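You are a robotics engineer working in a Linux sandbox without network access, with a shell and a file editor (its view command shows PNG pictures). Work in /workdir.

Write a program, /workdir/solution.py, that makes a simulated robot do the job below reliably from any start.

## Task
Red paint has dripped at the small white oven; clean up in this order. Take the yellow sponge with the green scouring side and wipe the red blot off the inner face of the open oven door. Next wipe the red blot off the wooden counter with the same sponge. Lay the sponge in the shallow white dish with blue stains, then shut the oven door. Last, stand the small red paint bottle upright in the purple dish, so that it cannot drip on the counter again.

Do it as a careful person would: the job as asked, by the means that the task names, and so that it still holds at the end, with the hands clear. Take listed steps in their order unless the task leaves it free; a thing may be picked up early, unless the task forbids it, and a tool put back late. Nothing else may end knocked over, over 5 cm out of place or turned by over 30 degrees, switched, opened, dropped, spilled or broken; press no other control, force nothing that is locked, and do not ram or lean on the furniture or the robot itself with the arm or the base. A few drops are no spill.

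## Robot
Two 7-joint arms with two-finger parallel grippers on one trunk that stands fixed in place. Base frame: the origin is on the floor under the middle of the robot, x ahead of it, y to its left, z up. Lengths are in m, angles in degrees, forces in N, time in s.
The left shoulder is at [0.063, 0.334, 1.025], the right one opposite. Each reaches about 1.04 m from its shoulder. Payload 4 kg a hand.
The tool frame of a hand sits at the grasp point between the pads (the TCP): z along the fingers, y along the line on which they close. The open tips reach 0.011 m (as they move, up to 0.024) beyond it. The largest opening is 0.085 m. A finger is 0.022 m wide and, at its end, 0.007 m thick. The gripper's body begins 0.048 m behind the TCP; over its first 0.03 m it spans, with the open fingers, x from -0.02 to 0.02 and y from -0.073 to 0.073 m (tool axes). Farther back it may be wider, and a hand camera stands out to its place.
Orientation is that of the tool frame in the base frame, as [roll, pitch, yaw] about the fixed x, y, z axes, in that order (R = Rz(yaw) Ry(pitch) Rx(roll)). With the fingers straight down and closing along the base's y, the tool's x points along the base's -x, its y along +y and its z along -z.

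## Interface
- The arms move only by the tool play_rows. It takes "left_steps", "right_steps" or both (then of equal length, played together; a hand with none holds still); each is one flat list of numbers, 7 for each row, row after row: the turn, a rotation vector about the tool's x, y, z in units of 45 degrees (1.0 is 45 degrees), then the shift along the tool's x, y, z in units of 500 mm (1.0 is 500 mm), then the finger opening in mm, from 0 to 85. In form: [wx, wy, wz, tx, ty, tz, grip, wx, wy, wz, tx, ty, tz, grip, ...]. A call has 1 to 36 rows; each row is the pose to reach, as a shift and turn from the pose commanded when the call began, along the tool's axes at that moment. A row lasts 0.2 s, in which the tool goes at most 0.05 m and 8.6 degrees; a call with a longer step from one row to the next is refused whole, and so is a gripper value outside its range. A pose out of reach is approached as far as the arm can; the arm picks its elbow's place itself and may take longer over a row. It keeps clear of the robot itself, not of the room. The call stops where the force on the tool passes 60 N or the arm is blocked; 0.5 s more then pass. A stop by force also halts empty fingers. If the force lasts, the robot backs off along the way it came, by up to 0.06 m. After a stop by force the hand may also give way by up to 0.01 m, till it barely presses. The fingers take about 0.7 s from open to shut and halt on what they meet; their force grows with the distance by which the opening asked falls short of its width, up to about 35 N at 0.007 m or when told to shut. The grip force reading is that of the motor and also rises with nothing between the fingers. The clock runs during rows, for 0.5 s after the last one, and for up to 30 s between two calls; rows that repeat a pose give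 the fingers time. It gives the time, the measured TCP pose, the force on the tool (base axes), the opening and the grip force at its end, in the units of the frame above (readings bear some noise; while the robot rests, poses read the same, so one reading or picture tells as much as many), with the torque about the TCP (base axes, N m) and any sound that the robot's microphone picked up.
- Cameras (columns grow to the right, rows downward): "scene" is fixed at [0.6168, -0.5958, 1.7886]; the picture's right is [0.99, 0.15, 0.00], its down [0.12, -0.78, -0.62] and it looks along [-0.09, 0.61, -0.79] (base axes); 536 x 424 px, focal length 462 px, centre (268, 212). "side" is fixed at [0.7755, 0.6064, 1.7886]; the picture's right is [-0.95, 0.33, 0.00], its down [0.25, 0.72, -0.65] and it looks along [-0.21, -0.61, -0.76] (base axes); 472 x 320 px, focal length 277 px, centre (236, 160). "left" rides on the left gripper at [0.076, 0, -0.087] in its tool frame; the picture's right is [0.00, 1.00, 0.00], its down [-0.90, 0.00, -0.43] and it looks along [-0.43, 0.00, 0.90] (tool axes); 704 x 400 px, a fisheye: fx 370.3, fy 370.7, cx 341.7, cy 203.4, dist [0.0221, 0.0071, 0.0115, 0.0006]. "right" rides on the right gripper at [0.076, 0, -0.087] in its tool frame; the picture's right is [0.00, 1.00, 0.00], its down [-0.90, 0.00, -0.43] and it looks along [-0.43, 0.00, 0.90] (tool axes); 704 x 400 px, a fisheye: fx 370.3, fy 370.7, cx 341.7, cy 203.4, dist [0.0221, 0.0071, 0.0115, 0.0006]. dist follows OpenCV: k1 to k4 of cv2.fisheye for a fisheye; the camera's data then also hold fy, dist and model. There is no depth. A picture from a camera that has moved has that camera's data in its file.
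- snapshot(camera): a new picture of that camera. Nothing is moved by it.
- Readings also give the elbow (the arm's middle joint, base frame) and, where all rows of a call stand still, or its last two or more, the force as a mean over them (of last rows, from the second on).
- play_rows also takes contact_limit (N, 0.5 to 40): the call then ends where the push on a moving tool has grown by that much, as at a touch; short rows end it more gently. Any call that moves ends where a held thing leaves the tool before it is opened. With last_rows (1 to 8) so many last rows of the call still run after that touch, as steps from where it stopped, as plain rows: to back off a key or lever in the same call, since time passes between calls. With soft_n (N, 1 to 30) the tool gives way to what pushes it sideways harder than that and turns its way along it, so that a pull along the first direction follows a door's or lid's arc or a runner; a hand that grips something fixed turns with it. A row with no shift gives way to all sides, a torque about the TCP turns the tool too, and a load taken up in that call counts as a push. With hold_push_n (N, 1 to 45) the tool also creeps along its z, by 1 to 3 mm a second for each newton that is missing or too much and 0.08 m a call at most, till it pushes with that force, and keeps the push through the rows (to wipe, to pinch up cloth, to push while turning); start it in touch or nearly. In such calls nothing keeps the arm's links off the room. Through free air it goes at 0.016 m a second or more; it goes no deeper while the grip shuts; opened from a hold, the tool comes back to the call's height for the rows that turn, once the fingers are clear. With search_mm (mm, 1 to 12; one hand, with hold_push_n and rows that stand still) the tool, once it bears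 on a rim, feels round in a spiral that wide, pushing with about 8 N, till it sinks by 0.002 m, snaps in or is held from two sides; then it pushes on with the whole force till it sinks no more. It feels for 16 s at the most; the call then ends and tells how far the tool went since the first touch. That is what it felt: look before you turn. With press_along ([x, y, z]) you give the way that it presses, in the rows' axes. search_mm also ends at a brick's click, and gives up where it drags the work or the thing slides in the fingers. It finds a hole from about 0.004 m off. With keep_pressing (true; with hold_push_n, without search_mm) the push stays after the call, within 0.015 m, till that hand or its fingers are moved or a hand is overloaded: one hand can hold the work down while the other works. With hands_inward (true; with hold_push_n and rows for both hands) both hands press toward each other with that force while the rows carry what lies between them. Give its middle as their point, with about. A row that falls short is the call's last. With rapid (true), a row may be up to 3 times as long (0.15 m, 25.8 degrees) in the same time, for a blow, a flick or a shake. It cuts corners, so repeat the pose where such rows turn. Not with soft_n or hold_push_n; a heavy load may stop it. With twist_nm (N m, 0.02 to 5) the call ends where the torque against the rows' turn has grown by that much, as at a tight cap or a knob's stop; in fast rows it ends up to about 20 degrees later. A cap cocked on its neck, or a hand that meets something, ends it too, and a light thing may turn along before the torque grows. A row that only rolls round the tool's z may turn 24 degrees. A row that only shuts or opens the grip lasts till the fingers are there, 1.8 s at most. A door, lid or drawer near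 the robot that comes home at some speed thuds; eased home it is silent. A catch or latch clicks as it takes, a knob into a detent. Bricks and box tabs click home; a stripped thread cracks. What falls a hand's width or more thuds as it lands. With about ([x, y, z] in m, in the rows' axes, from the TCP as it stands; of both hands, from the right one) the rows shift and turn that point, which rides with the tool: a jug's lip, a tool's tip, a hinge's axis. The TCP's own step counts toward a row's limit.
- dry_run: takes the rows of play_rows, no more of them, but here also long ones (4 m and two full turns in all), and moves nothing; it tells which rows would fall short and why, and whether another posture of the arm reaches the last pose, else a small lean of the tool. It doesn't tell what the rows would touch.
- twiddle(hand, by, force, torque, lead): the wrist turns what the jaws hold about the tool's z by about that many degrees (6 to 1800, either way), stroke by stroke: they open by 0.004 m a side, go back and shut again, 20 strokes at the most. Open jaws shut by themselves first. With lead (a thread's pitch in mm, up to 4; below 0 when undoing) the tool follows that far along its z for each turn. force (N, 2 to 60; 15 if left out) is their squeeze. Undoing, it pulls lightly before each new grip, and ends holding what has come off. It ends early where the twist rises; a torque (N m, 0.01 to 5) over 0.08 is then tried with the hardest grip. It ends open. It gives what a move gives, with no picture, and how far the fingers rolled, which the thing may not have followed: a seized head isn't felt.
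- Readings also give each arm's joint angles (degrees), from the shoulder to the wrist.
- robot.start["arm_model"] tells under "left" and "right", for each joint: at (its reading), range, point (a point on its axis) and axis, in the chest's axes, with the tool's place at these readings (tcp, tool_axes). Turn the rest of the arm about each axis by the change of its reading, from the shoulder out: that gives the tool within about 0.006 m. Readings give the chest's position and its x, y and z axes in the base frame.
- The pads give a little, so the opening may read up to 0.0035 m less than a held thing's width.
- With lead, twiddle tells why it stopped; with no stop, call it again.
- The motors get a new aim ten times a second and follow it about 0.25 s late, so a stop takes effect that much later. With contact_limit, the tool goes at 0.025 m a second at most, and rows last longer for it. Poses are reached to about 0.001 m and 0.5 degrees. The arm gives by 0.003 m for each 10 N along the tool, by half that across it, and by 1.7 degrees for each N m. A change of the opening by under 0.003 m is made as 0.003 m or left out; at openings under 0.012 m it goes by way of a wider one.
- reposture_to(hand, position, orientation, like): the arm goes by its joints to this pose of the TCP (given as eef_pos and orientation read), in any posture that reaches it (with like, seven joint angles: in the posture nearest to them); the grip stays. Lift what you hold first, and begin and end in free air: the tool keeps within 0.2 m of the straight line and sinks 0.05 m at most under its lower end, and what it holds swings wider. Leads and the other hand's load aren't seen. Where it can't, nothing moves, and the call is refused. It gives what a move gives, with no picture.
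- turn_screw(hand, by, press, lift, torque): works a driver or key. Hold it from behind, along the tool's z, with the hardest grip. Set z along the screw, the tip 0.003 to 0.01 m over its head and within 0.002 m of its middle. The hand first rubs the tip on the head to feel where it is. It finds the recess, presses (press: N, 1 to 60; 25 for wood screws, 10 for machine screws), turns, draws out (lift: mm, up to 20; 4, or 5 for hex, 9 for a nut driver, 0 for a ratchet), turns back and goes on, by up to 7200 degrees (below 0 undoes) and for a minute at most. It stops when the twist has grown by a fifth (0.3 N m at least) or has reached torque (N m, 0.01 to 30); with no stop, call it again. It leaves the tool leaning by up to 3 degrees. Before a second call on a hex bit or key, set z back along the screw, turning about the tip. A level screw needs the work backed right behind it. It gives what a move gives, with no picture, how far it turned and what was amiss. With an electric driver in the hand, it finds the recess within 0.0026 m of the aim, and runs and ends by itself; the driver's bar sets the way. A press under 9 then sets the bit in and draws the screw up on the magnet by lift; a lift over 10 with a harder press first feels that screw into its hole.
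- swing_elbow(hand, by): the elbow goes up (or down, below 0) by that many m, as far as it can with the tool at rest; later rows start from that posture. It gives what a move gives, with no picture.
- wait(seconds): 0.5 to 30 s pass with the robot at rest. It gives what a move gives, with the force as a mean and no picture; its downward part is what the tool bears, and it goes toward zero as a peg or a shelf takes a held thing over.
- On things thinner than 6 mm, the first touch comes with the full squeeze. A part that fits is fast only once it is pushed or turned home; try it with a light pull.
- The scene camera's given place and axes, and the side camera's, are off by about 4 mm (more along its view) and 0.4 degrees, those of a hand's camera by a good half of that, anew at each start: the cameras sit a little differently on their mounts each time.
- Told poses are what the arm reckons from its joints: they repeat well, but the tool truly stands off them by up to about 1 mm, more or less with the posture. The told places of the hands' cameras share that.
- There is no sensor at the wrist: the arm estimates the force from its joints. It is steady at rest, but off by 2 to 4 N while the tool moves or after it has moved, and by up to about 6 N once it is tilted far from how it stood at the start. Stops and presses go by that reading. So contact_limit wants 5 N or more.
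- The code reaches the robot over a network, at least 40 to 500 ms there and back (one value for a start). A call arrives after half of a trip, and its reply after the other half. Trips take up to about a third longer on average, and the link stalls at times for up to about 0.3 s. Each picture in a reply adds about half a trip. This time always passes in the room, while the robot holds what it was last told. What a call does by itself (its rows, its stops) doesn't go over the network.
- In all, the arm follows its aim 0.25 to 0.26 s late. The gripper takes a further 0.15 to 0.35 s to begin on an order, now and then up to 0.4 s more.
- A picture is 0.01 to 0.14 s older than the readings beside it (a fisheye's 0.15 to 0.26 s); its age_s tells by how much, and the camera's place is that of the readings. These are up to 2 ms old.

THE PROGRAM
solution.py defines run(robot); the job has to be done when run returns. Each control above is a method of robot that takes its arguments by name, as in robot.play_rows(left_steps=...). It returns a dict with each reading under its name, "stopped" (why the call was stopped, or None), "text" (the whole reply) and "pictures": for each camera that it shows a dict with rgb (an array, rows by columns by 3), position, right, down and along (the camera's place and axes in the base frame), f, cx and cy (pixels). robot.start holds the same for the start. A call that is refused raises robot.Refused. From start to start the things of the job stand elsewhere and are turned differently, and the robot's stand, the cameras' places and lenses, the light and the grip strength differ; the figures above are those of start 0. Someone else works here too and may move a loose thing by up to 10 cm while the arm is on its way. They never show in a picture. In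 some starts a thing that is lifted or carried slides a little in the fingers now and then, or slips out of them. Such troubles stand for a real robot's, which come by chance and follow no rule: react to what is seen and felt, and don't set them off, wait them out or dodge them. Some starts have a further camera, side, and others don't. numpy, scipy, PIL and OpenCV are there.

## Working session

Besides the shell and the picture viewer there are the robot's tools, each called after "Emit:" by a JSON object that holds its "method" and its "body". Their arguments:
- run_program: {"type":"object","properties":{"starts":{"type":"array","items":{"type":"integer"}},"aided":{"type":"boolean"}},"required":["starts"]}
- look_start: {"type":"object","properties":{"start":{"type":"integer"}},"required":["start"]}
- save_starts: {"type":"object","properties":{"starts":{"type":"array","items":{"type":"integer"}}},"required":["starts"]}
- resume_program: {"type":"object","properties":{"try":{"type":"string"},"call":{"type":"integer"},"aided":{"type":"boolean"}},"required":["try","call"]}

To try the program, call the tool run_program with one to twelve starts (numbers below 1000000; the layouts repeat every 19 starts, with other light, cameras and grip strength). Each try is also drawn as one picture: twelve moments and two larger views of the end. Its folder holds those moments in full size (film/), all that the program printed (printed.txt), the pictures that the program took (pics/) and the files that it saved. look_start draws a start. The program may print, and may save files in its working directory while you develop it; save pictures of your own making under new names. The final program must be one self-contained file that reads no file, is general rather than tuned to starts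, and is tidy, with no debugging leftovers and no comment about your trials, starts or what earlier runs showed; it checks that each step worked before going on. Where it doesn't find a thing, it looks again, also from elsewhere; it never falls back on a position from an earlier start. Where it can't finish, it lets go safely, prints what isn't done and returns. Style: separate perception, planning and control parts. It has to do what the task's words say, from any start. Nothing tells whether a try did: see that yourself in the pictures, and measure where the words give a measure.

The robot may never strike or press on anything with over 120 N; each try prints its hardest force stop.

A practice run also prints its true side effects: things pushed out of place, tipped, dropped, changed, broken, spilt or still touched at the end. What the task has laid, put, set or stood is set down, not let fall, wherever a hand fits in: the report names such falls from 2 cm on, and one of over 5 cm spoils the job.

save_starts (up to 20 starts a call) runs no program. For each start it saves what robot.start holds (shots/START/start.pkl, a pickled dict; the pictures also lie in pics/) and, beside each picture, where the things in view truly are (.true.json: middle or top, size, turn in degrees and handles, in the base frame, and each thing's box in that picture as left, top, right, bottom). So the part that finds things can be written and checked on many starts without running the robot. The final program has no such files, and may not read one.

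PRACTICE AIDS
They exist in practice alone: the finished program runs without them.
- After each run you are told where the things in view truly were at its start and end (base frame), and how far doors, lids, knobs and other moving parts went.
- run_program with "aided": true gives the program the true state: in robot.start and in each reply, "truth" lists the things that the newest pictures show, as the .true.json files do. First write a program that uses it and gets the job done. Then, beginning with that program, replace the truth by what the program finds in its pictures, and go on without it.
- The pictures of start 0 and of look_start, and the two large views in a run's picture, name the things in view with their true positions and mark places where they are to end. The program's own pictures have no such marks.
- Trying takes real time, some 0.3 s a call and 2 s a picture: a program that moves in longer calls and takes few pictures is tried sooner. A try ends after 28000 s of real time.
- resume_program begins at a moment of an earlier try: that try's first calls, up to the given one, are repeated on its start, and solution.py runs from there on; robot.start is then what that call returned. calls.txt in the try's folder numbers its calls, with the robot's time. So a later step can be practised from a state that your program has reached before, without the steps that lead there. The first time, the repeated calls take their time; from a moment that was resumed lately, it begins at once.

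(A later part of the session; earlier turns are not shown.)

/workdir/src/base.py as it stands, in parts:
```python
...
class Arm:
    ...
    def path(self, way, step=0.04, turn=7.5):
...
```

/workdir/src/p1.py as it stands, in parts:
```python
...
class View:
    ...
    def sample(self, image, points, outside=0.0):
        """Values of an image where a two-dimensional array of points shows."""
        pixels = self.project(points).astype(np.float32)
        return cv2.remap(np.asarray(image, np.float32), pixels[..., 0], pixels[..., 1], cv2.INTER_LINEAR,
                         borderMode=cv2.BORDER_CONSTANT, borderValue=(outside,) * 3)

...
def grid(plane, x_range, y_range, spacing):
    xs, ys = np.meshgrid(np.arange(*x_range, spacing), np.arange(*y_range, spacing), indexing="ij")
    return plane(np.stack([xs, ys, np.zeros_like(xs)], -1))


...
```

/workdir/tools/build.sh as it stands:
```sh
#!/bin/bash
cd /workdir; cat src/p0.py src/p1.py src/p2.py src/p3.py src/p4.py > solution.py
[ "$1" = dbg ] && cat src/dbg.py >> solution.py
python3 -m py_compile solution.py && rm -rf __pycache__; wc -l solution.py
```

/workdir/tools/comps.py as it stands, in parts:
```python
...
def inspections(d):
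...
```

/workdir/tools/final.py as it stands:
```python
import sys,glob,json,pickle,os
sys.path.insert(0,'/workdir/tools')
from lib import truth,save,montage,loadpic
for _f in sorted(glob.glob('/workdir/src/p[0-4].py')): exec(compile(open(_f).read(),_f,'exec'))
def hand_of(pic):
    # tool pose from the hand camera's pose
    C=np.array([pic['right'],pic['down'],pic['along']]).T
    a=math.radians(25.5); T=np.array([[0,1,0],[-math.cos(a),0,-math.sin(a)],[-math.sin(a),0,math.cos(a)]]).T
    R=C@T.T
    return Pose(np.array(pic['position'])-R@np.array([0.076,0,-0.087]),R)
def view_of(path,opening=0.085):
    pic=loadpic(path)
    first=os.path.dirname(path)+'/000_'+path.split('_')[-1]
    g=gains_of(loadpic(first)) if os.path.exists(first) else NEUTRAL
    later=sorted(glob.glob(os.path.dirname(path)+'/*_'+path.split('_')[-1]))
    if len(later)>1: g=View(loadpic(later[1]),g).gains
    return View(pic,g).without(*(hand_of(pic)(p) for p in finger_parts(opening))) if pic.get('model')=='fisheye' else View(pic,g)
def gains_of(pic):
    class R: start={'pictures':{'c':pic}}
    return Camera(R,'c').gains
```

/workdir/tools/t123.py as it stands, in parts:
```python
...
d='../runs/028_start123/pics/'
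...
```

Emit:
{"method": "run_program", "body": {"starts": [133,134,135,136,137,138,139,140,141,142]}}

```text
start 133: the program ran to its end; ended at 300 s after 107 calls; force stops 0; side effects: none; picture: runs/031_start133/film.png
truly, at the start (base frame, m): sponge middle [0.606, -0.131, 0.916]; mixing dish middle [0.77, -0.05, 0.91], turned 0.0 degrees; clay oven door middle [0.667, -0.311, 0.938], turned to 82.7 degrees (shut 0.0, open 88.0); separated paint bottle middle [0.746, 0.166, 0.949], turned 158.0 degrees; bead sorting dish middle [0.697, 0.279, 0.918], turned -10.0 degrees
truly, at the end (base frame, m): sponge middle [0.774, -0.05, 0.924]; mixing dish middle [0.771, -0.05, 0.91], turned 0.0 degrees; clay oven door middle [0.787, -0.311, 1.043], turned to -0.0 degrees (shut 0.0, open 88.0); separated paint bottle middle [0.697, 0.282, 0.953], turned 156.0 degrees; bead sorting dish middle [0.697, 0.279, 0.918], turned -10.0 degrees; sealed bead barrel middle [0.61, 0.41, 0.95], turned 0.0 degrees; lump of clay middle [0.579, 0.528, 0.914]; bead tumbler start key middle [0.85, 0.27, 1.012], slid to -0.0 (shut 0.0, open 0.003); lump of clay middle [0.672, 0.527, 0.916]; clay star middle [0.924, -0.324, 1.169], turned 40.0 degrees; bead tumbler front roller middle [0.846, 0.38, 0.94], turned to 0.0 degrees (shut 0.0, open 360.0); clay star middle [0.925, -0.373, 1.169], turned 0.0 degrees; clay oven temperature dial middle [0.773, -0.532, 1.092], turned to -0.0 degrees (shut 0.0, open 270.0); bead tumbler middle [0.88, 0.343, 0.955], turned -90.0 degrees; baking tile middle [0.95, -0.35, 1.163], turned 0.0 degrees
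truly, parts that move: clay oven door turns from 0 (shut) to 88 (open) degrees: 82.7 at the start, -0 to 82.7 on the way, -0 at the end; bead tumbler start key slides from 0 (shut) to 3 (open) mm: -0 at the start, -0 to -0 on the way, -0 at the end; bead tumbler front roller turns from 0 (shut) to 360 (open) degrees: 0 at the start, 0 to 0 on the way, 0 at the end; clay oven temperature dial turns from 0 (shut) to 270 (open) degrees: -0 at the start, -0 to -0 on the way, -0 at the end; clay oven timer dial turns from 0 (shut) to 270 (open) degrees: -0 at the start, -0 to -0 on the way, -0 at the end; clay scale tare button slides from 0 (shut) to 2 (open) mm: -0 at the start, -0 to -0 on the way, -0 at the end; bead tumbler rear roller turns from 0 (shut) to 360 (open) degrees: 0 at the start, 0 to 0 on the way, 0 at the end; paint shaker start key slides from 0 (shut) to 3 (open) mm: -0 at the start, -0 to -0 on the way, -0 at the end
Done: look over the counter.
Done: wipe the oven door.
Done: wipe the counter.
Done: lay the sponge in the white dish.
Done: shut the oven door.
Done: stand the paint bottle in the purple dish.

start 134: the program ran to its end; ended at 240 s after 95 calls; force stops 0; side effects: none; picture: runs/031_start134/film.png
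truly, at the start (base frame, m): sponge middle [0.581, -0.093, 0.916]; mixing dish middle [0.74, -0.011, 0.91], turned -179.0 degrees; clay oven door middle [0.667, -0.311, 0.938], turned to 82.7 degrees (shut 0.0, open 88.0); separated paint bottle middle [0.624, 0.177, 0.949], turned -125.0 degrees; bead sorting dish middle [0.735, 0.217, 0.918], turned 89.0 degrees
truly, at the end (base frame, m): sponge middle [0.737, -0.01, 0.924]; mixing dish middle [0.74, -0.01, 0.91], turned -179.0 degrees; clay oven door middle [0.787, -0.311, 1.043], turned to -0.0 degrees (shut 0.0, open 88.0); separated paint bottle middle [0.733, 0.223, 0.953], turned -124.0 degrees; bead sorting dish middle [0.735, 0.217, 0.918], turned 89.0 degrees; sealed bead barrel middle [0.61, 0.41, 0.95], turned 0.0 degrees; lump of clay middle [0.579, 0.528, 0.914]; bead tumbler start key middle [0.85, 0.27, 1.012], slid to -0.0 (shut 0.0, open 0.003); lump of clay middle [0.672, 0.527, 0.916]; clay star middle [0.924, -0.324, 1.169], turned 40.0 degrees; bead tumbler front roller middle [0.846, 0.38, 0.94], turned to 0.0 degrees (shut 0.0, open 360.0); clay star middle [0.925, -0.373, 1.169], turned 0.0 degrees; clay oven temperature dial middle [0.773, -0.532, 1.092], turned to 0.0 degrees (shut 0.0, open 270.0); bead tumbler middle [0.88, 0.343, 0.955], turned -90.0 degrees; baking tile middle [0.95, -0.35, 1.163], turned 0.0 degrees
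truly, parts that move: clay oven door turns from 0 (shut) to 88 (open) degrees: 82.7 at the start, -0 to 82.7 on the way, -0 at the end; bead tumbler start key slides from 0 (shut) to 3 (open) mm: -0 at the start, -0 to -0 on the way, -0 at the end; bead tumbler front roller turns from 0 (shut) to 360 (open) degrees: 0 at the start, 0 to 0 on the way, 0 at the end; clay oven temperature dial turns from 0 (shut) to 270 (open) degrees: 0 at the start, 0 to 0 on the way, 0 at the end; clay oven timer dial turns from 0 (shut) to 270 (open) degrees: -0 at the start, -0 to -0 on the way, -0 at the end; clay scale tare button slides from 0 (shut) to 2 (open) mm: -0 at the start, -0 to -0 on the way, -0 at the end; bead tumbler rear roller turns from 0 (shut) to 360 (open) degrees: 0 at the start, 0 to 0 on the way, 0 at the end; paint shaker start key slides from 0 (shut) to 3 (open) mm: -0 at the start, -0 to -0 on the way, -0 at the end
Done: look over the counter.
Done: wipe the oven door.
Done: wipe the counter.
Done: lay the sponge in the white dish.
Done: shut the oven door.
Done: stand the paint bottle in the purple dish.

start 135: the program ran to its end; ended at 255 s after 105 calls; force stops 0; side effects: none; picture: runs/031_start135/film.png
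truly, at the start (base frame, m): sponge middle [0.616, -0.045, 0.916]; mixing dish middle [0.77, 0.0, 0.91], turned 0.0 degrees; clay oven door middle [0.667, -0.261, 0.938], turned to 82.7 degrees (shut 0.0, open 88.0); separated paint bottle middle [0.626, 0.368, 0.949], turned -14.0 degrees; bead sorting dish middle [0.714, 0.22, 0.918], turned 108.0 degrees
truly, at the end (base frame, m): sponge middle [0.767, 0.001, 0.924]; mixing dish middle [0.768, 0.0, 0.91], turned 0.0 degrees; clay oven door middle [0.787, -0.261, 1.043], turned to -0.0 degrees (shut 0.0, open 88.0); separated paint bottle middle [0.717, 0.218, 0.953], turned -15.0 degrees; bead sorting dish middle [0.714, 0.22, 0.918], turned 108.0 degrees; sealed bead barrel middle [0.61, 0.46, 0.95], turned 0.0 degrees; bead tumbler start key middle [0.85, 0.32, 1.012], slid to -0.0 (shut 0.0, open 0.003); lump of clay middle [0.579, 0.578, 0.914]; clay star middle [0.924, -0.274, 1.169], turned 40.0 degrees; clay oven temperature dial middle [0.773, -0.482, 1.092], turned to -0.0 degrees (shut 0.0, open 270.0); lump of clay middle [0.672, 0.577, 0.916]; clay star middle [0.925, -0.323, 1.169], turned 0.0 degrees; bead tumbler front roller middle [0.846, 0.43, 0.94], turned to 0.0 degrees (shut 0.0, open 360.0); baking tile middle [0.95, -0.3, 1.163], turned 0.0 degrees; bead tumbler middle [0.88, 0.393, 0.955], turned -90.0 degrees; clay oven timer dial middle [0.773, -0.482, 0.994], turned to -0.0 degrees (shut 0.0, open 270.0)
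truly, parts that move: clay oven door turns from 0 (shut) to 88 (open) degrees: 82.7 at the start, -0 to 82.7 on the way, -0 at the end; bead tumbler start key slides from 0 (shut) to 3 (open) mm: -0 at the start, -0 to -0 on the way, -0 at the end; bead tumbler front roller turns from 0 (shut) to 360 (open) degrees: 0 at the start, 0 to 0 on the way, 0 at the end; clay oven temperature dial turns from 0 (shut) to 270 (open) degrees: -0 at the start, -0 to -0 on the way, -0 at the end; clay oven timer dial turns from 0 (shut) to 270 (open) degrees: -0 at the start, -0 to -0 on the way, -0 at the end; clay scale tare button slides from 0 (shut) to 2 (open) mm: -0 at the start, -0 to -0 on the way, -0 at the end; bead tumbler rear roller turns from 0 (shut) to 360 (open) degrees: 0 at the start, 0 to 0 on the way, 0 at the end; paint shaker start key slides from 0 (shut) to 3 (open) mm: -0 at the start, -0 to -0 on the way, -0 at the end
Done: look over the counter.
Done: wipe the oven door.
Done: wipe the counter.
Done: lay the sponge in the white dish.
Done: shut the oven door.
Done: stand the paint bottle in the purple dish.

start 136: the program ran to its end; ended at 223 s after 96 calls; force stops 0; side effects: none; picture: runs/031_start136/film.png
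truly, at the start (base frame, m): sponge middle [0.588, -0.041, 0.916]; mixing dish middle [0.77, 0.0, 0.91], turned 0.0 degrees; clay oven door middle [0.667, -0.261, 0.938], turned to 82.7 degrees (shut 0.0, open 88.0); separated paint bottle middle [0.733, 0.481, 0.949], turned -60.0 degrees; bead sorting dish middle [0.744, 0.188, 0.918], turned 95.0 degrees
truly, at the end (base frame, m): sponge middle [0.766, 0.001, 0.924]; mixing dish middle [0.767, 0.0, 0.91], turned -1.0 degrees; clay oven door middle [0.787, -0.261, 1.043], turned to -0.0 degrees (shut 0.0, open 88.0); separated paint bottle middle [0.746, 0.19, 0.953], turned -60.0 degrees; bead sorting dish middle [0.744, 0.188, 0.918], turned 95.0 degrees; sealed bead barrel middle [0.61, 0.46, 0.95], turned 0.0 degrees; bead tumbler start key middle [0.85, 0.32, 1.012], slid to -0.0 (shut 0.0, open 0.003); lump of clay middle [0.579, 0.578, 0.914]; clay star middle [0.924, -0.274, 1.169], turned 40.0 degrees; clay oven temperature dial middle [0.773, -0.482, 1.092], turned to 0.0 degrees (shut 0.0, open 270.0); lump of clay middle [0.672, 0.577, 0.916]; clay star middle [0.925, -0.323, 1.169], turned 0.0 degrees; bead tumbler front roller middle [0.846, 0.43, 0.94], turned to 0.0 degrees (shut 0.0, open 360.0); baking tile middle [0.95, -0.3, 1.163], turned 0.0 degrees; bead tumbler middle [0.88, 0.393, 0.955], turned -90.0 degrees; clay oven timer dial middle [0.773, -0.482, 0.994], turned to -0.0 degrees (shut 0.0, open 270.0)
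truly, parts that move: clay oven door turns from 0 (shut) to 88 (open) degrees: 82.7 at the start, -0 to 82.7 on the way, -0 at the end; bead tumbler start key slides from 0 (shut) to 3 (open) mm: -0 at the start, -0 to -0 on the way, -0 at the end; bead tumbler front roller turns from 0 (shut) to 360 (open) degrees: 0 at the start, 0 to 0 on the way, 0 at the end; clay oven temperature dial turns from 0 (shut) to 270 (open) degrees: 0 at the start, 0 to 0 on the way, 0 at the end; clay oven timer dial turns from 0 (shut) to 270 (open) degrees: -0 at the start, -0 to -0 on the way, -0 at the end; clay scale tare button slides from 0 (shut) to 2 (open) mm: -0 at the start, -0 to -0 on the way, -0 at the end; bead tumbler rear roller turns from 0 (shut) to 360 (open) degrees: 0 at the start, 0 to 0 on the way, 0 at the end; paint shaker start key slides from 0 (shut) to 3 (open) mm: -0 at the start, -0 to -0 on the way, -0 at the end
Done: look over the counter.
Done: wipe the oven door.
Done: wipe the counter.
Done: lay the sponge in the white dish.
Done: shut the oven door.
Done: stand the paint bottle in the purple dish.

start 137: the program ran to its end; ended at 185 s after 87 calls; force stops 0; side effects: none; picture: runs/031_start137/film.png
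truly, at the start (base frame, m): sponge middle [0.547, -0.084, 0.916]; mixing dish middle [0.742, -0.035, 0.91], turned -90.0 degrees; clay oven door middle [0.667, -0.311, 0.938], turned to 82.7 degrees (shut 0.0, open 88.0); separated paint bottle middle [0.617, 0.171, 0.949], turned 107.0 degrees; bead sorting dish middle [0.73, 0.24, 0.918], turned 0.0 degrees
truly, at the end (base frame, m): sponge middle [0.739, -0.031, 0.924]; mixing dish middle [0.741, -0.035, 0.91], turned -90.0 degrees; clay oven door middle [0.787, -0.311, 1.043], turned to -0.0 degrees (shut 0.0, open 88.0); separated paint bottle middle [0.73, 0.239, 0.953], turned 103.0 degrees; bead sorting dish middle [0.73, 0.24, 0.918], turned 0.0 degrees; sealed bead barrel middle [0.61, 0.41, 0.95], turned 0.0 degrees; lump of clay middle [0.579, 0.528, 0.914]; bead tumbler start key middle [0.85, 0.27, 1.012], slid to -0.0 (shut 0.0, open 0.003); lump of clay middle [0.672, 0.527, 0.916]; clay star middle [0.924, -0.324, 1.169], turned 40.0 degrees; bead tumbler front roller middle [0.846, 0.38, 0.94], turned to 0.0 degrees (shut 0.0, open 360.0); clay star middle [0.925, -0.373, 1.169], turned 0.0 degrees; clay oven temperature dial middle [0.773, -0.532, 1.092], turned to -0.0 degrees (shut 0.0, open 270.0); bead tumbler middle [0.88, 0.343, 0.955], turned -90.0 degrees; baking tile middle [0.95, -0.35, 1.163], turned 0.0 degrees
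truly, parts that move: clay oven door turns from 0 (shut) to 88 (open) degrees: 82.7 at the start, -0 to 82.7 on the way, -0 at the end; bead tumbler start key slides from 0 (shut) to 3 (open) mm: -0 at the start, -0 to -0 on the way, -0 at the end; bead tumbler front roller turns from 0 (shut) to 360 (open) degrees: 0 at the start, 0 to 0 on the way, 0 at the end; clay oven temperature dial turns from 0 (shut) to 270 (open) degrees: -0 at the start, -0 to -0 on the way, -0 at the end; clay oven timer dial turns from 0 (shut) to 270 (open) degrees: -0 at the start, -0 to -0 on the way, -0 at the end; clay scale tare button slides from 0 (shut) to 2 (open) mm: -0 at the start, -0 to -0 on the way, -0 at the end; gift bows drawer slides from 0 (shut) to 350 (open) mm: 0 at the start, 0 to 0 on the way, 0 at the end; bead tumbler rear roller turns from 0 (shut) to 360 (open) degrees: 0 at the start, 0 to 0 on the way, 0 at the end
Done: look over the counter.
Done: wipe the oven door.
Done: wipe the counter.
Done: lay the sponge in the white dish.
Done: shut the oven door.
Done: stand the paint bottle in the purple dish.

start 138: the program ran to its end; ended at 223 s after 95 calls; force stops 0; side effects: none; picture: runs/031_start138/film.png
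truly, at the start (base frame, m): sponge middle [0.634, -0.088, 0.916]; mixing dish middle [0.77, -0.05, 0.91], turned 0.0 degrees; clay oven door middle [0.667, -0.311, 0.938], turned to 82.7 degrees (shut 0.0, open 88.0); separated paint bottle middle [0.727, 0.308, 0.949], turned -12.0 degrees; bead sorting dish middle [0.751, 0.1, 0.918], turned 83.0 degrees
truly, at the end (base frame, m): sponge middle [0.767, -0.05, 0.924]; mixing dish middle [0.768, -0.05, 0.91], turned 0.0 degrees; clay oven door middle [0.787, -0.311, 1.043], turned to -0.0 degrees (shut 0.0, open 88.0); separated paint bottle middle [0.75, 0.104, 0.953], turned -12.0 degrees; bead sorting dish middle [0.751, 0.1, 0.918], turned 83.0 degrees; sealed bead barrel middle [0.61, 0.41, 0.95], turned 0.0 degrees; lump of clay middle [0.579, 0.528, 0.914]; bead tumbler start key middle [0.85, 0.27, 1.012], slid to -0.0 (shut 0.0, open 0.003); lump of clay middle [0.672, 0.527, 0.916]; clay star middle [0.924, -0.324, 1.169], turned 40.0 degrees; bead tumbler front roller middle [0.846, 0.38, 0.94], turned to 0.0 degrees (shut 0.0, open 360.0); clay star middle [0.925, -0.373, 1.169], turned 0.0 degrees; clay oven temperature dial middle [0.773, -0.532, 1.092], turned to -0.0 degrees (shut 0.0, open 270.0); bead tumbler middle [0.88, 0.343, 0.955], turned -90.0 degrees; baking tile middle [0.95, -0.35, 1.163], turned 0.0 degrees
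truly, parts that move: clay oven door turns from 0 (shut) to 88 (open) degrees: 82.7 at the start, -0 to 82.7 on the way, -0 at the end; bead tumbler start key slides from 0 (shut) to 3 (open) mm: -0 at the start, -0 to -0 on the way, -0 at the end; bead tumbler front roller turns from 0 (shut) to 360 (open) degrees: 0 at the start, 0 to 0 on the way, 0 at the end; clay oven temperature dial turns from 0 (shut) to 270 (open) degrees: -0 at the start, -0 to -0 on the way, -0 at the end; clay oven timer dial turns from 0 (shut) to 270 (open) degrees: -0 at the start, -0 to -0 on the way, -0 at the end; gift bows drawer slides from 0 (shut) to 350 (open) mm: 0 at the start, 0 to 0 on the way, 0 at the end; clay scale tare button slides from 0 (shut) to 2 (open) mm: -0 at the start, -0 to -0 on the way, -0 at the end; bead tumbler rear roller turns from 0 (shut) to 360 (open) degrees: 0 at the start, 0 to 0 on the way, 0 at the end
Done: look over the counter.
Done: wipe the oven door.
Done: wipe the counter.
Done: lay the sponge in the white dish.
Done: shut the oven door.
Done: stand the paint bottle in the purple dish.

start 139: the program ran to its end; ended at 194 s after 88 calls; force stops 0; side effects: none; picture: runs/031_start139/film.png
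truly, at the start (base frame, m): sponge middle [0.638, -0.073, 0.916]; mixing dish middle [0.77, -0.05, 0.91], turned 0.0 degrees; clay oven door middle [0.667, -0.311, 0.938], turned to 82.7 degrees (shut 0.0, open 88.0); separated paint bottle middle [0.695, 0.093, 0.949], turned -128.0 degrees; bead sorting dish middle [0.688, 0.225, 0.918], turned -93.0 degrees
truly, at the end (base frame, m): sponge middle [0.768, -0.052, 0.924]; mixing dish middle [0.769, -0.05, 0.91], turned 0.0 degrees; clay oven door middle [0.787, -0.311, 1.043], turned to -0.0 degrees (shut 0.0, open 88.0); separated paint bottle middle [0.691, 0.227, 0.953], turned -128.0 degrees; bead sorting dish middle [0.688, 0.225, 0.918], turned -93.0 degrees; sealed bead barrel middle [0.61, 0.41, 0.95], turned 0.0 degrees; lump of clay middle [0.579, 0.528, 0.914]; bead tumbler start key middle [0.85, 0.27, 1.012], slid to -0.0 (shut 0.0, open 0.003); lump of clay middle [0.672, 0.527, 0.916]; clay star middle [0.924, -0.324, 1.169], turned 40.0 degrees; bead tumbler front roller middle [0.846, 0.38, 0.94], turned to 0.0 degrees (shut 0.0, open 360.0); clay star middle [0.925, -0.373, 1.169], turned 0.0 degrees; bead tumbler middle [0.88, 0.343, 0.955], turned -90.0 degrees; clay oven temperature dial middle [0.773, -0.532, 1.092], turned to 0.0 degrees (shut 0.0, open 270.0); baking tile middle [0.95, -0.35, 1.163], turned 0.0 degrees
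truly, parts that move: clay oven door turns from 0 (shut) to 88 (open) degrees: 82.7 at the start, -0 to 82.7 on the way, -0 at the end; bead tumbler start key slides from 0 (shut) to 3 (open) mm: -0 at the start, -0 to -0 on the way, -0 at the end; bead tumbler front roller turns from 0 (shut) to 360 (open) degrees: 0 at the start, 0 to 0 on the way, 0 at the end; clay oven temperature dial turns from 0 (shut) to 270 (open) degrees: 0 at the start, 0 to 0 on the way, 0 at the end; clay oven timer dial turns from 0 (shut) to 270 (open) degrees: -0 at the start, -0 to -0 on the way, -0 at the end; clay scale tare button slides from 0 (shut) to 2 (open) mm: -0 at the start, -0 to -0 on the way, -0 at the end; bead tumbler rear roller turns from 0 (shut) to 360 (open) degrees: 0 at the start, 0 to 0 on the way, 0 at the end; paint shaker start key slides from 0 (shut) to 3 (open) mm: -0 at the start, -0 to -0 on the way, -0 at the end
Done: look over the counter.
Done: wipe the oven door.
Done: wipe the counter.
Done: lay the sponge in the white dish.
Done: shut the oven door.
Done: stand the paint bottle in the purple dish.

start 140: the program ran to its end; ended at 243 s after 100 calls; force stops 0; side effects: none; picture: runs/031_start140/film.png
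truly, at the start (base frame, m): sponge middle [0.645, -0.093, 0.916]; mixing dish middle [0.77, -0.05, 0.91], turned 0.0 degrees; clay oven door middle [0.667, -0.311, 0.938], turned to 82.7 degrees (shut 0.0, open 88.0); separated paint bottle middle [0.601, 0.303, 0.949], turned -8.0 degrees; bead sorting dish middle [0.715, 0.237, 0.918], turned 72.0 degrees
truly, at the end (base frame, m): sponge middle [0.77, -0.046, 0.924]; mixing dish middle [0.769, -0.05, 0.91], turned 0.0 degrees; clay oven door middle [0.787, -0.311, 1.043], turned to -0.0 degrees (shut 0.0, open 88.0); separated paint bottle middle [0.717, 0.239, 0.953], turned -7.0 degrees; bead sorting dish middle [0.715, 0.237, 0.918], turned 72.0 degrees; sealed bead barrel middle [0.61, 0.41, 0.95], turned 0.0 degrees; lump of clay middle [0.579, 0.528, 0.914]; bead tumbler start key middle [0.85, 0.27, 1.012], slid to -0.0 (shut 0.0, open 0.003); lump of clay middle [0.672, 0.527, 0.916]; clay star middle [0.924, -0.324, 1.169], turned 40.0 degrees; bead tumbler front roller middle [0.846, 0.38, 0.94], turned to 0.0 degrees (shut 0.0, open 360.0); clay star middle [0.925, -0.373, 1.169], turned 0.0 degrees; clay oven temperature dial middle [0.773, -0.532, 1.092], turned to -0.0 degrees (shut 0.0, open 270.0); bead tumbler middle [0.88, 0.343, 0.955], turned -90.0 degrees; baking tile middle [0.95, -0.35, 1.163], turned 0.0 degrees
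truly, parts that move: clay oven door turns from 0 (shut) to 88 (open) degrees: 82.7 at the start, -0 to 82.7 on the way, -0 at the end; bead tumbler start key slides from 0 (shut) to 3 (open) mm: -0 at the start, -0 to -0 on the way, -0 at the end; bead tumbler front roller turns from 0 (shut) to 360 (open) degrees: 0 at the start, 0 to 0 on the way, 0 at the end; clay oven temperature dial turns from 0 (shut) to 270 (open) degrees: -0 at the start, -0 to -0 on the way, -0 at the end; clay oven timer dial turns from 0 (shut) to 270 (open) degrees: -0 at the start, -0 to -0 on the way, -0 at the end; clay scale tare button slides from 0 (shut) to 2 (open) mm: -0 at the start, -0 to -0 on the way, -0 at the end; bead tumbler rear roller turns from 0 (shut) to 360 (open) degrees: 0 at the start, 0 to 0 on the way, 0 at the end; paint shaker start key slides from 0 (shut) to 3 (open) mm: -0 at the start, -0 to -0 on the way, -0 at the end
Done: look over the counter.
Done: wipe the oven door.
Done: wipe the counter.
Done: lay the sponge in the white dish.
Done: shut the oven door.
Done: stand the paint bottle in the purple dish.

start 141: the program ran to its end; ended at 259 s after 106 calls; force stops 0; side effects: none; picture: runs/031_start141/film.png
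truly, at the start (base frame, m): sponge middle [0.564, -0.165, 0.916]; mixing dish middle [0.77, -0.1, 0.91], turned 0.0 degrees; clay oven door middle [0.667, -0.361, 0.938], turned to 82.7 degrees (shut 0.0, open 88.0); separated paint bottle middle [0.527, 0.232, 0.949], turned -172.0 degrees; bead sorting dish middle [0.694, 0.106, 0.918], turned -178.0 degrees
truly, at the end (base frame, m): sponge middle [0.769, -0.099, 0.924]; mixing dish middle [0.769, -0.1, 0.91], turned 0.0 degrees; clay oven door middle [0.787, -0.361, 1.043], turned to -0.0 degrees (shut 0.0, open 88.0); separated paint bottle middle [0.695, 0.105, 0.953], turned -174.0 degrees; bead sorting dish middle [0.694, 0.106, 0.918], turned -178.0 degrees; sealed bead barrel middle [0.61, 0.36, 0.95], turned 0.0 degrees; lump of clay middle [0.579, 0.478, 0.914]; lump of clay middle [0.672, 0.477, 0.916]; bead tumbler start key middle [0.85, 0.22, 1.012], slid to -0.0 (shut 0.0, open 0.003); bead tumbler front roller middle [0.846, 0.33, 0.94], turned to 0.0 degrees (shut 0.0, open 360.0); clay star middle [0.924, -0.374, 1.169], turned 40.0 degrees; separated paint bottle middle [0.6, 0.67, 0.949], turned -90.0 degrees
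truly, parts that move: clay oven door turns from 0 (shut) to 88 (open) degrees: 82.7 at the start, -0 to 82.7 on the way, -0 at the end; bead tumbler start key slides from 0 (shut) to 3 (open) mm: -0 at the start, -0 to -0 on the way, -0 at the end; bead tumbler front roller turns from 0 (shut) to 360 (open) degrees: 0 at the start, 0 to 0 on the way, 0 at the end; clay oven temperature dial turns from 0 (shut) to 270 (open) degrees: 0 at the start, 0 to 0 on the way, 0 at the end; clay oven timer dial turns from 0 (shut) to 270 (open) degrees: -0 at the start, -0 to -0 on the way, -0 at the end; clay scale tare button slides from 0 (shut) to 2 (open) mm: -0 at the start, -0 to -0 on the way, -0 at the end; gift bows drawer slides from 0 (shut) to 350 (open) mm: 0 at the start, 0 to 0 on the way, 0 at the end; bead tumbler rear roller turns from 0 (shut) to 360 (open) degrees: 0 at the start, 0 to 0 on the way, 0 at the end
Done: look over the counter.
Done: wipe the oven door.
Done: wipe the counter.
Done: lay the sponge in the white dish.
Done: shut the oven door.
Done: stand the paint bottle in the purple dish.

start 142: the program ran to its end; ended at 260 s after 113 calls; force stops 0; side effects: none; picture: runs/031_start142/film.png
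truly, at the start (base frame, m): sponge middle [0.556, -0.114, 0.916]; mixing dish middle [0.746, -0.051, 0.91], turned 87.0 degrees; clay oven door middle [0.667, -0.311, 0.938], turned to 82.7 degrees (shut 0.0, open 88.0); separated paint bottle middle [0.54, 0.224, 0.949], turned 118.0 degrees; bead sorting dish middle [0.692, 0.192, 0.918], turned 158.0 degrees
truly, at the end (base frame, m): sponge middle [0.747, -0.048, 0.923]; mixing dish middle [0.745, -0.051, 0.91], turned 88.0 degrees; clay oven door middle [0.787, -0.311, 1.043], turned to -0.0 degrees (shut 0.0, open 88.0); separated paint bottle middle [0.693, 0.191, 0.953], turned 119.0 degrees; bead sorting dish middle [0.692, 0.192, 0.918], turned 158.0 degrees; sealed bead barrel middle [0.61, 0.41, 0.95], turned 0.0 degrees; lump of clay middle [0.579, 0.528, 0.914]; bead tumbler start key middle [0.85, 0.27, 1.012], slid to -0.0 (shut 0.0, open 0.003); lump of clay middle [0.672, 0.527, 0.916]; clay star middle [0.924, -0.324, 1.169], turned 40.0 degrees; bead tumbler front roller middle [0.846, 0.38, 0.94], turned to 0.0 degrees (shut 0.0, open 360.0); clay star middle [0.925, -0.373, 1.169], turned 0.0 degrees; bead tumbler middle [0.88, 0.343, 0.955], turned -90.0 degrees; clay oven temperature dial middle [0.773, -0.532, 1.092], turned to -0.0 degrees (shut 0.0, open 270.0); baking tile middle [0.95, -0.35, 1.163], turned 0.0 degrees
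truly, parts that move: clay oven door turns from 0 (shut) to 88 (open) degrees: 82.7 at the start, -0 to 82.7 on the way, -0 at the end; bead tumbler start key slides from 0 (shut) to 3 (open) mm: -0 at the start, -0 to -0 on the way, -0 at the end; bead tumbler front roller turns from 0 (shut) to 360 (open) degrees: 0 at the start, 0 to 0 on the way, 0 at the end; clay oven temperature dial turns from 0 (shut) to 270 (open) degrees: -0 at the start, -0 to -0 on the way, -0 at the end; clay oven timer dial turns from 0 (shut) to 270 (open) degrees: -0 at the start, -0 to -0 on the way, -0 at the end; clay scale tare button slides from 0 (shut) to 2 (open) mm: -0 at the start, -0 to -0 on the way, -0 at the end; gift bows drawer slides from 0 (shut) to 350 (open) mm: 0 at the start, 0 to 0 on the way, 0 at the end; bead tumbler rear roller turns from 0 (shut) to 360 (open) degrees: 0 at the start, 0 to 0 on the way, 0 at the end
Done: look over the counter.
Done: wipe the oven door.
Done: wipe the counter.
Done: lay the sponge in the white dish.
Done: shut the oven door.
Done: stand the paint bottle in the purple dish.
```

```bash
cd /workdir/tools; cat sheet.py; cat comps.py; cat lib.py; ls ../runs/031_start133 ../runs/031_start133/film; ls ../runs/031_start133/pics | head -80
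```

```text
"""sheet.py out run: before / after views of both blots for each try of a run"""
from final import *
import sys
out, run = sys.argv[1:3]
rows = []
for d in sorted(glob.glob(f'../runs/{run}_start*')):
    files = sorted(glob.glob(d + '/pics/*_right.png'))
    views = [(f, view_of(f)) for f in files]
    door = find_door(views[1][1])
    h = door.hinge.p
    tiles = []
    for c in (np.array([h[0] - 0.158, h[1], 0.948]), np.array([h[0] - 0.177, h[1] + 0.34, 0.9])):
        sel = [(f, v) for f, v in views if abs(abs(v.position[1] - c[1]) - 0.125) < 0.02 and abs(v.position[0] - c[0]) < 0.1 and v.green[v.shape[0] // 2:, 280:420].mean() > 0.15 and np.linalg.norm(v.position - views[1][1].position) > 0.01]
        P = grid(Pose(c, rot(Y, 7.3) if c[2] > 0.92 else None), (-0.065, 0.065), (-0.08, 0.08), 0.001)
        for f, v in ((sel[0], sel[-1]) if sel else (views[1], views[1])):
            im = (v.sample(v.rgb, P)[::-1, ::-1, ::-1] * 255)
            im = np.clip(im * (2.5 if c[2] > 0.92 else 1), 0, 255).astype(np.uint8).copy()
            cv2.putText(im, d.split('start')[-1] + ':' + os.path.basename(f)[:3] + f' n{len(sel)}', (3, 12), 0, 0.4, (0, 255, 255), 1)
            tiles.append(im)
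    rows.append(np.hstack(tiles))
if len(rows) % 2: rows.append(rows[0] * 0)
cv2.imwrite(out, np.vstack([np.hstack([rows[i], rows[i][:, :8] * 0 + 255, rows[i + 1]]) for i in range(0, len(rows), 2)]))
from final import *
from multiprocessing import Pool
def inspections(d):
    files = sorted(glob.glob(d + '/pics/*_right.png'))
    door = find_door(view_of(files[1])); h = door.hinge.p
    for f in files[2:]:
        pic=loadpic(f); hand=hand_of(pic)
        for kind,c,R in (('door',np.array([h[0] - 0.158, h[1], 0.948]),rot(Y,7.3)), ('ctr',np.array([h[0] - 0.177, h[1] + 0.34, 0.9]),np.eye(3))):
            spot=Pose(c,R); rel=spot.inverse()*hand
            if abs(rel.p[0])<0.012 and min(abs(rel.p[1]+0.125),abs(rel.p[1]+0.19))<0.012 and rel.turn_to(Pose(np.zeros(3),tool_axes(0,24)))<3:
                yield kind,f,spot,hand,door
def one(d):
    out=[]
    for kind,f,spot,hand,door in inspections(d):
        v=view_of(f,0.04).without(hand(box_points((-0.06,-0.034,-0.02),(0.07,0.034,0.06))))
        P=grid(spot,(-0.075,0.075),(-0.1,0.1),0.0005)
        rgb=v.sample(v.rgb,P); usual=cv2.medianBlur(np.round(rgb*255).astype(np.uint8),41)/np.float32(255)
        def redness(x): r,g,b=np.moveaxis(x,-1,0); return np.minimum(r-g,r-2*g+b)
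        rel,ab=redness(rgb-usual),redness(rgb)
        ok=~grow(~v.sees(P),6)&(door.covers(P,0.012) if kind=='door' else ~door.covers(P,-0.04))
        m=(rel>0.04)&ok
        if m.sum()>1000: continue
        for p in patches(m,3,3)[:3]:
            i,j=np.unravel_index((rel*p).argmax(),rel.shape)
            t=cv2.getRectSubPix(np.clip(rgb*255*(1.6 if kind=='door' else 1),0,255).astype(np.uint8),(48,48),(float(j),float(i)))
            out.append((float(np.sort(ab[p])[-3]),float(rel[p].max()),int(p.sum()),kind,d.split('start')[-1]+':'+os.path.basename(f)[:3],t))
    return out
if __name__=='__main__':
    with Pool(2) as p: res=sorted(sum(p.map(one,sorted(sum((glob.glob(f'../runs/{r}_start*') for r in sys.argv[1:]),[]))),[]),key=lambda r:-r[0])
    tiles=[]
    for ab,rel,n,kind,name,t in res[-24:]:
        im=np.zeros((140,112,3),np.uint8); im[:96,:96]=cv2.resize(t[...,::-1],(96,96))
        for k,s in enumerate((name+kind[0],f'a{ab:.3f}',f'r{rel:.3f} n{n}')): cv2.putText(im,s,(1,108+13*k),0,0.38,(255,255,255),1)
        tiles.append(im)
    while len(tiles)%12: tiles.append(tiles[0]*0)
    cv2.imwrite('../view/a.png',np.vstack([np.hstack(tiles[i:i+12]) for i in range(0,len(tiles),12)])); print(len(res))
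import sys,json,glob,pickle
sys.path.insert(0,'/workdir/src'); sys.path.insert(0,'/workdir/tools')
from base import *
from montage import montage
def loadpic(path):
    d=json.load(open(path[:-4]+'.json')); d['rgb']=cv2.imread(path)[...,::-1].copy(); return d
def load(path): return Camera(loadpic(path))
def ortho(cam,z,xr,yr,res=0.001,normal=None,point=None):
    xs=np.arange(xr[1],xr[0],-res); ys=np.arange(yr[1],yr[0],-res)
    P=np.zeros((len(xs),len(ys),3)); P[...,0]=xs[:,None]; P[...,1]=ys[None]; P[...,2]=z(P) if callable(z) else z
    uv=cam.project(P).astype(np.float32)
    return cv2.remap(cam.rgb,uv[...,0],uv[...,1],cv2.INTER_LINEAR)
def tri(obs):
    A=np.zeros((3,3));b=np.zeros(3)
    for cam,px in obs:
        d=cam.rays(np.array(px,float)); M=np.eye(3)-np.outer(d,d); A+=M;b+=M@cam.pos
    p=np.linalg.solve(A,b)
    return p.round(4),[round(float(np.linalg.norm(cam.project(p)-px)),1) for cam,px in obs]
def truth(s):
    th={}
    for f in sorted(glob.glob(f'/workdir/shots/{s}/pics/*.true.json')):
        for t in json.load(open(f))['things']: th[t['name']]=t
    return th
def save(name,rgb): cv2.imwrite('/workdir/view/'+name+'.png',np.ascontiguousarray(rgb[...,::-1]))
../runs/031_start133:
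calls.txt
film
film.png
pics
printed.txt
solution.py

../runs/031_start133/film:
00_0s.png
01_25s.png
02_41s.png
03_60s.png
04_78s.png
05_105s.png
06_122s.png
07_152s.png
08_179s.png
09_219s.png
10_265s.png
11_300s.png
000_left.json
000_left.png
000_right.json
000_right.png
000_scene.json
000_scene.png
000_side.json
000_side.png
005_left.json
005_left.png
006_right.json
006_right.png
009_right.json
009_right.png
011_right.json
011_right.png
015_right.json
015_right.png
024_right.json
024_right.png
027_right.json
027_right.png
034_right.json
034_right.png
037_right.json
037_right.png
039_right.json
039_right.png
053_right.json
053_right.png
055_right.json
055_right.png
058_right.json
058_right.png
059_left.json
059_left.png
061_right.json
061_right.png
062_left.json
062_left.png
075_right.json
075_right.png
077_left.json
077_left.png
079_right.json
079_right.png
080_left.json
080_left.png
092_right.json
092_right.png
093_left.json
093_left.png
096_right.json
096_right.png
097_left.json
097_left.png
099_right.json
099_right.png
106_right.json
106_right.png
107_right.json
107_right.png
115_right.json
115_right.png
118_left.json
118_left.png
120_left.json
120_left.png
125_left.json
125_left.png
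128_left.json
128_left.png
134_left.json
134_left.png
135_left.json
135_left.png
```

View /workdir/runs/031_start133/film.png

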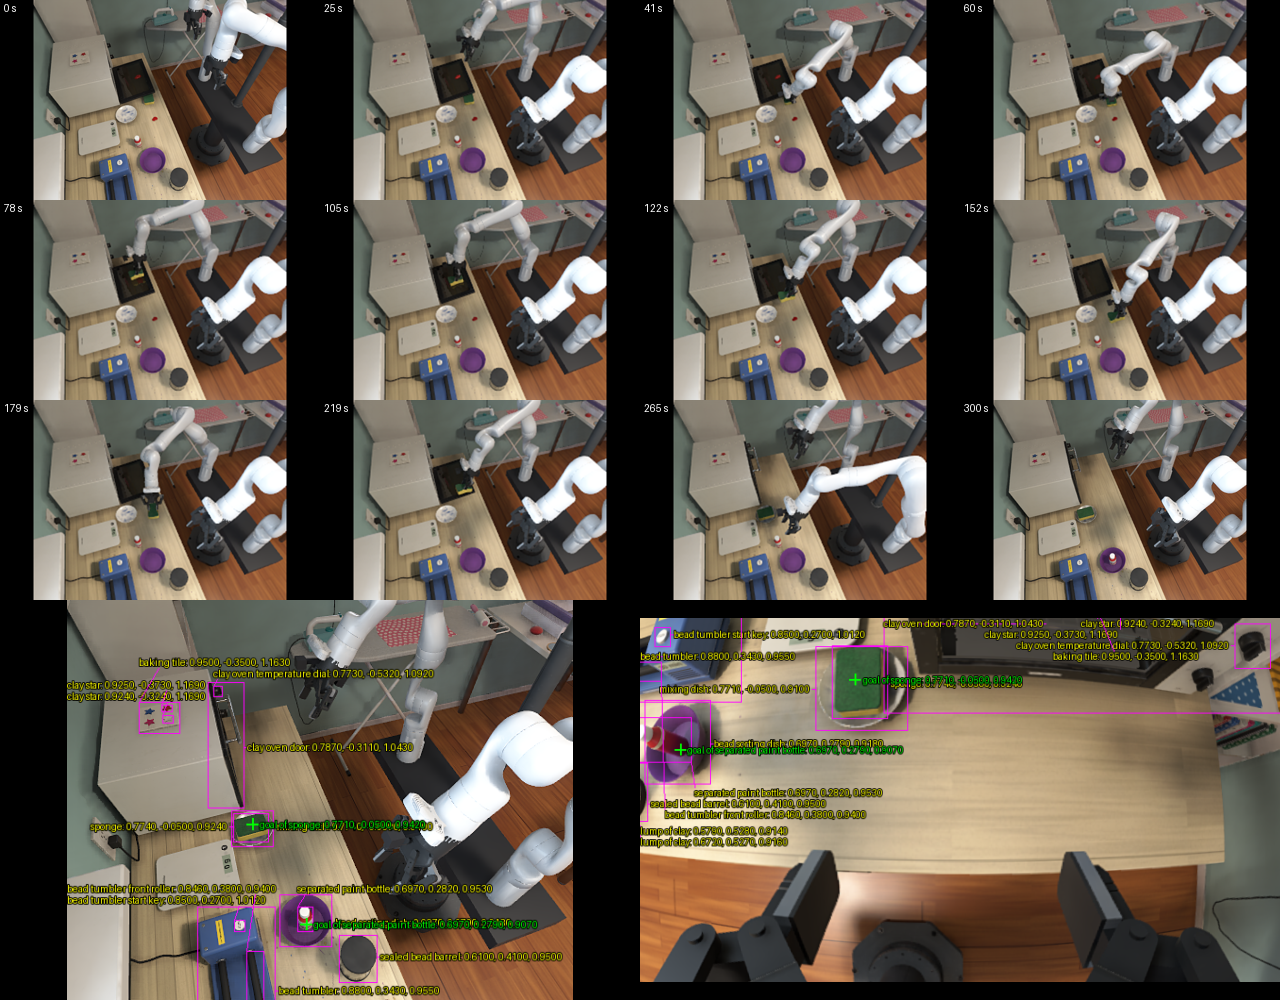

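```bash
cd /workdir/tools; cat > sheet2.py <<'EOF'
"""sheet2.py out dirs...: first and last two inspection views of both blots"""
from comps import *
def row(d):
    ins = list(inspections(d)); tiles = []
    for kind in ('door', 'ctr'):
        sel = [i for i in ins if i[0] == kind]
        for k, f, spot, hand, door in ([sel[0]] + sel[-2:] if len(sel) > 2 else []):
            v = view_of(f, 0.04)
            P = grid(spot, (-0.07, 0.07), (-0.10, 0.10), 0.001)
            im = np.clip(v.sample(v.rgb, P)[::-1, ::-1, ::-1] * 255 * (2.2 if kind == 'door' else 1), 0, 255).astype(np.uint8).copy()
            cv2.putText(im, d.split('start')[-1] + ':' + os.path.basename(f)[:3] + f' n{len(sel)}', (3, 12), 0, 0.4, (0, 255, 255), 1)
            tiles.append(im)
        if len(sel) <= 2: tiles += [np.zeros((140, 200, 3), np.uint8)] * 3
    return np.hstack([cv2.resize(t, (200, 140)) for t in tiles])
if __name__ == '__main__':
    with Pool(2) as p: cv2.imwrite(sys.argv[1], np.vstack(p.map(row, sys.argv[2:])))
EOF
python3 sheet2.py ../view/a.png ../runs/031_start13[3-7]; python3 sheet2.py ../view/b.png ../runs/031_start13[89] ../runs/031_start14[0-2]
```

```text
(no output)
```

View /workdir/view/a.png

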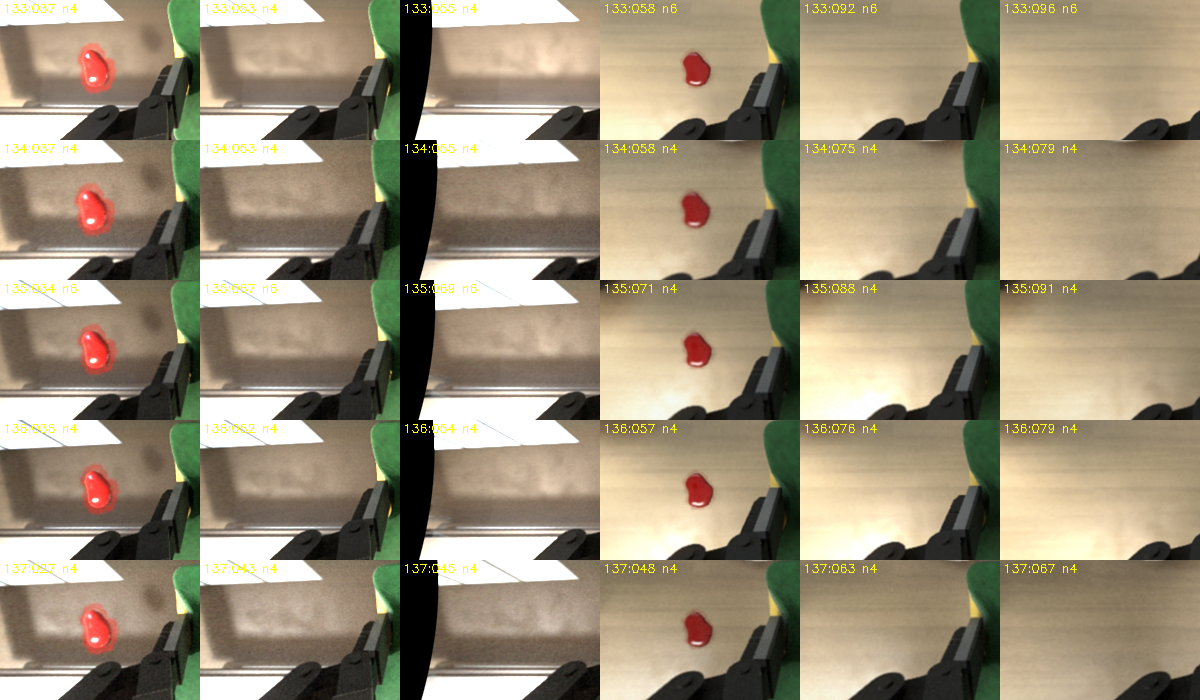

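View /workdir/view/b.png

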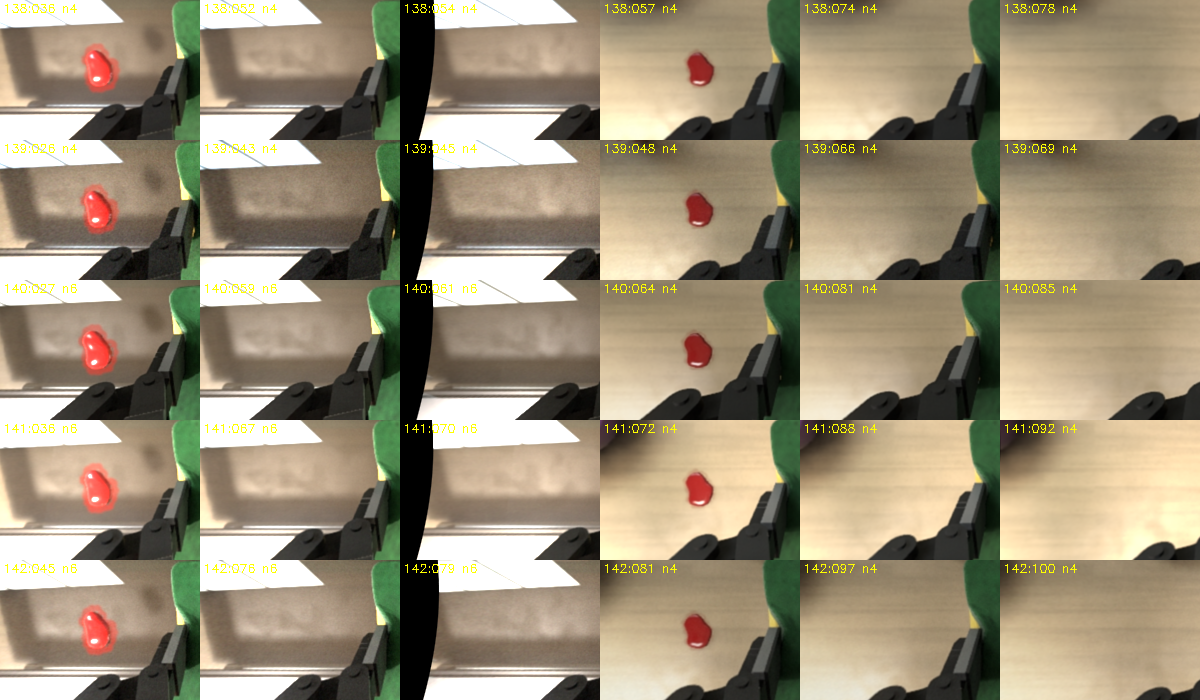

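```bash
cd /workdir; cp solution.py old/solution_031.py; cp -r src old/src_031; tools/build.sh dbg; cat tools/brief.sh
```

```text
1599 solution.py
#!/bin/bash
# brief.sh RUN : condensed logs
for d in /workdir/runs/$1_*; do echo -n "$(basename $d | sed 's/.*start//'): "; 
grep -E "red_marks|plan_drag|plan_sponge_grasp G|refit|still_there|plan_bottle|plan_aside|None" $d/log.txt | awk '{ if ($3=="red_marks") printf "m%s ",$5; else if ($4=="None") printf "%s=None ",$3; else if ($3=="plan_drag") printf "DRAG "; else if ($3=="refit_held") { if ($4=="SLID") printf "(SLID %s %s %s%s%s) ",$6,$8,$9,$10,$11; else if ($8>g) g=$8 } else if ($3=="still_there") { if ($4=="False"||$5<0.5) printf "there%s ",$5 } else if ($3=="plan_aside") printf "ASIDE "; else printf "%s[%s %s %s] ",($3=="plan_bottle_grasp"?"B":"G"),$7,$8,$12 } END {printf "maxgain %s",g}' | tr -d ')'; echo; done
```

Emit:
{"method": "run_program", "body": {"starts": [124], "aided": true}}

```text
start 124: the program ran to its end; ended at 219 s after 94 calls; force stops 0; side effects: none; picture: runs/032_start124/film.png
truly, at the start (base frame, m): sponge middle [0.61, -0.132, 0.916]; mixing dish middle [0.77, -0.1, 0.91], turned 0.0 degrees; clay oven door middle [0.667, -0.361, 0.938], turned to 82.7 degrees (shut 0.0, open 88.0); separated paint bottle middle [0.75, 0.331, 0.949], turned -177.0 degrees; bead sorting dish middle [0.678, 0.161, 0.918], turned -36.0 degrees
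truly, at the end (base frame, m): sponge middle [0.77, -0.099, 0.924]; mixing dish middle [0.769, -0.1, 0.91], turned 0.0 degrees; clay oven door middle [0.787, -0.361, 1.043], turned to -0.0 degrees (shut 0.0, open 88.0); separated paint bottle middle [0.677, 0.162, 0.953], turned -178.0 degrees; bead sorting dish middle [0.678, 0.161, 0.918], turned -36.0 degrees; sealed bead barrel middle [0.61, 0.36, 0.95], turned 0.0 degrees; lump of clay middle [0.579, 0.478, 0.914]; lump of clay middle [0.672, 0.477, 0.916]; bead tumbler start key middle [0.85, 0.22, 1.012], slid to -0.0 (shut 0.0, open 0.003); bead tumbler front roller middle [0.846, 0.33, 0.94], turned to 0.0 degrees (shut 0.0, open 360.0); clay star middle [0.924, -0.374, 1.169], turned 40.0 degrees; separated paint bottle middle [0.6, 0.67, 0.949], turned -90.0 degrees
truly, parts that move: clay oven door turns from 0 (shut) to 88 (open) degrees: 82.7 at the start, -0 to 82.7 on the way, -0 at the end; bead tumbler start key slides from 0 (shut) to 3 (open) mm: -0 at the start, -0 to -0 on the way, -0 at the end; bead tumbler front roller turns from 0 (shut) to 360 (open) degrees: 0 at the start, 0 to 0 on the way, 0 at the end; clay oven temperature dial turns from 0 (shut) to 270 (open) degrees: 0 at the start, 0 to 0 on the way, 0 at the end; clay oven timer dial turns from 0 (shut) to 270 (open) degrees: -0 at the start, -0 to -0 on the way, -0 at the end; clay scale tare button slides from 0 (shut) to 2 (open) mm: -0 at the start, -0 to -0 on the way, -0 at the end; bead tumbler rear roller turns from 0 (shut) to 360 (open) degrees: 0 at the start, 0 to 0 on the way, 0 at the end; paint shaker start key slides from 0 (shut) to 3 (open) mm: -0 at the start, -0 to -0 on the way, -0 at the end
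Done: look over the counter.
Done: wipe the oven door.
Done: wipe the counter.
Done: lay the sponge in the white dish.
Done: shut the oven door.
Done: stand the paint bottle in the purple dish.
```

```bash
cd /workdir; tools/build.sh dbg; cat src/x4.py >> solution.py; python3 -m py_compile solution.py; rm -rf __pycache__
```

```text
1599 solution.py
```

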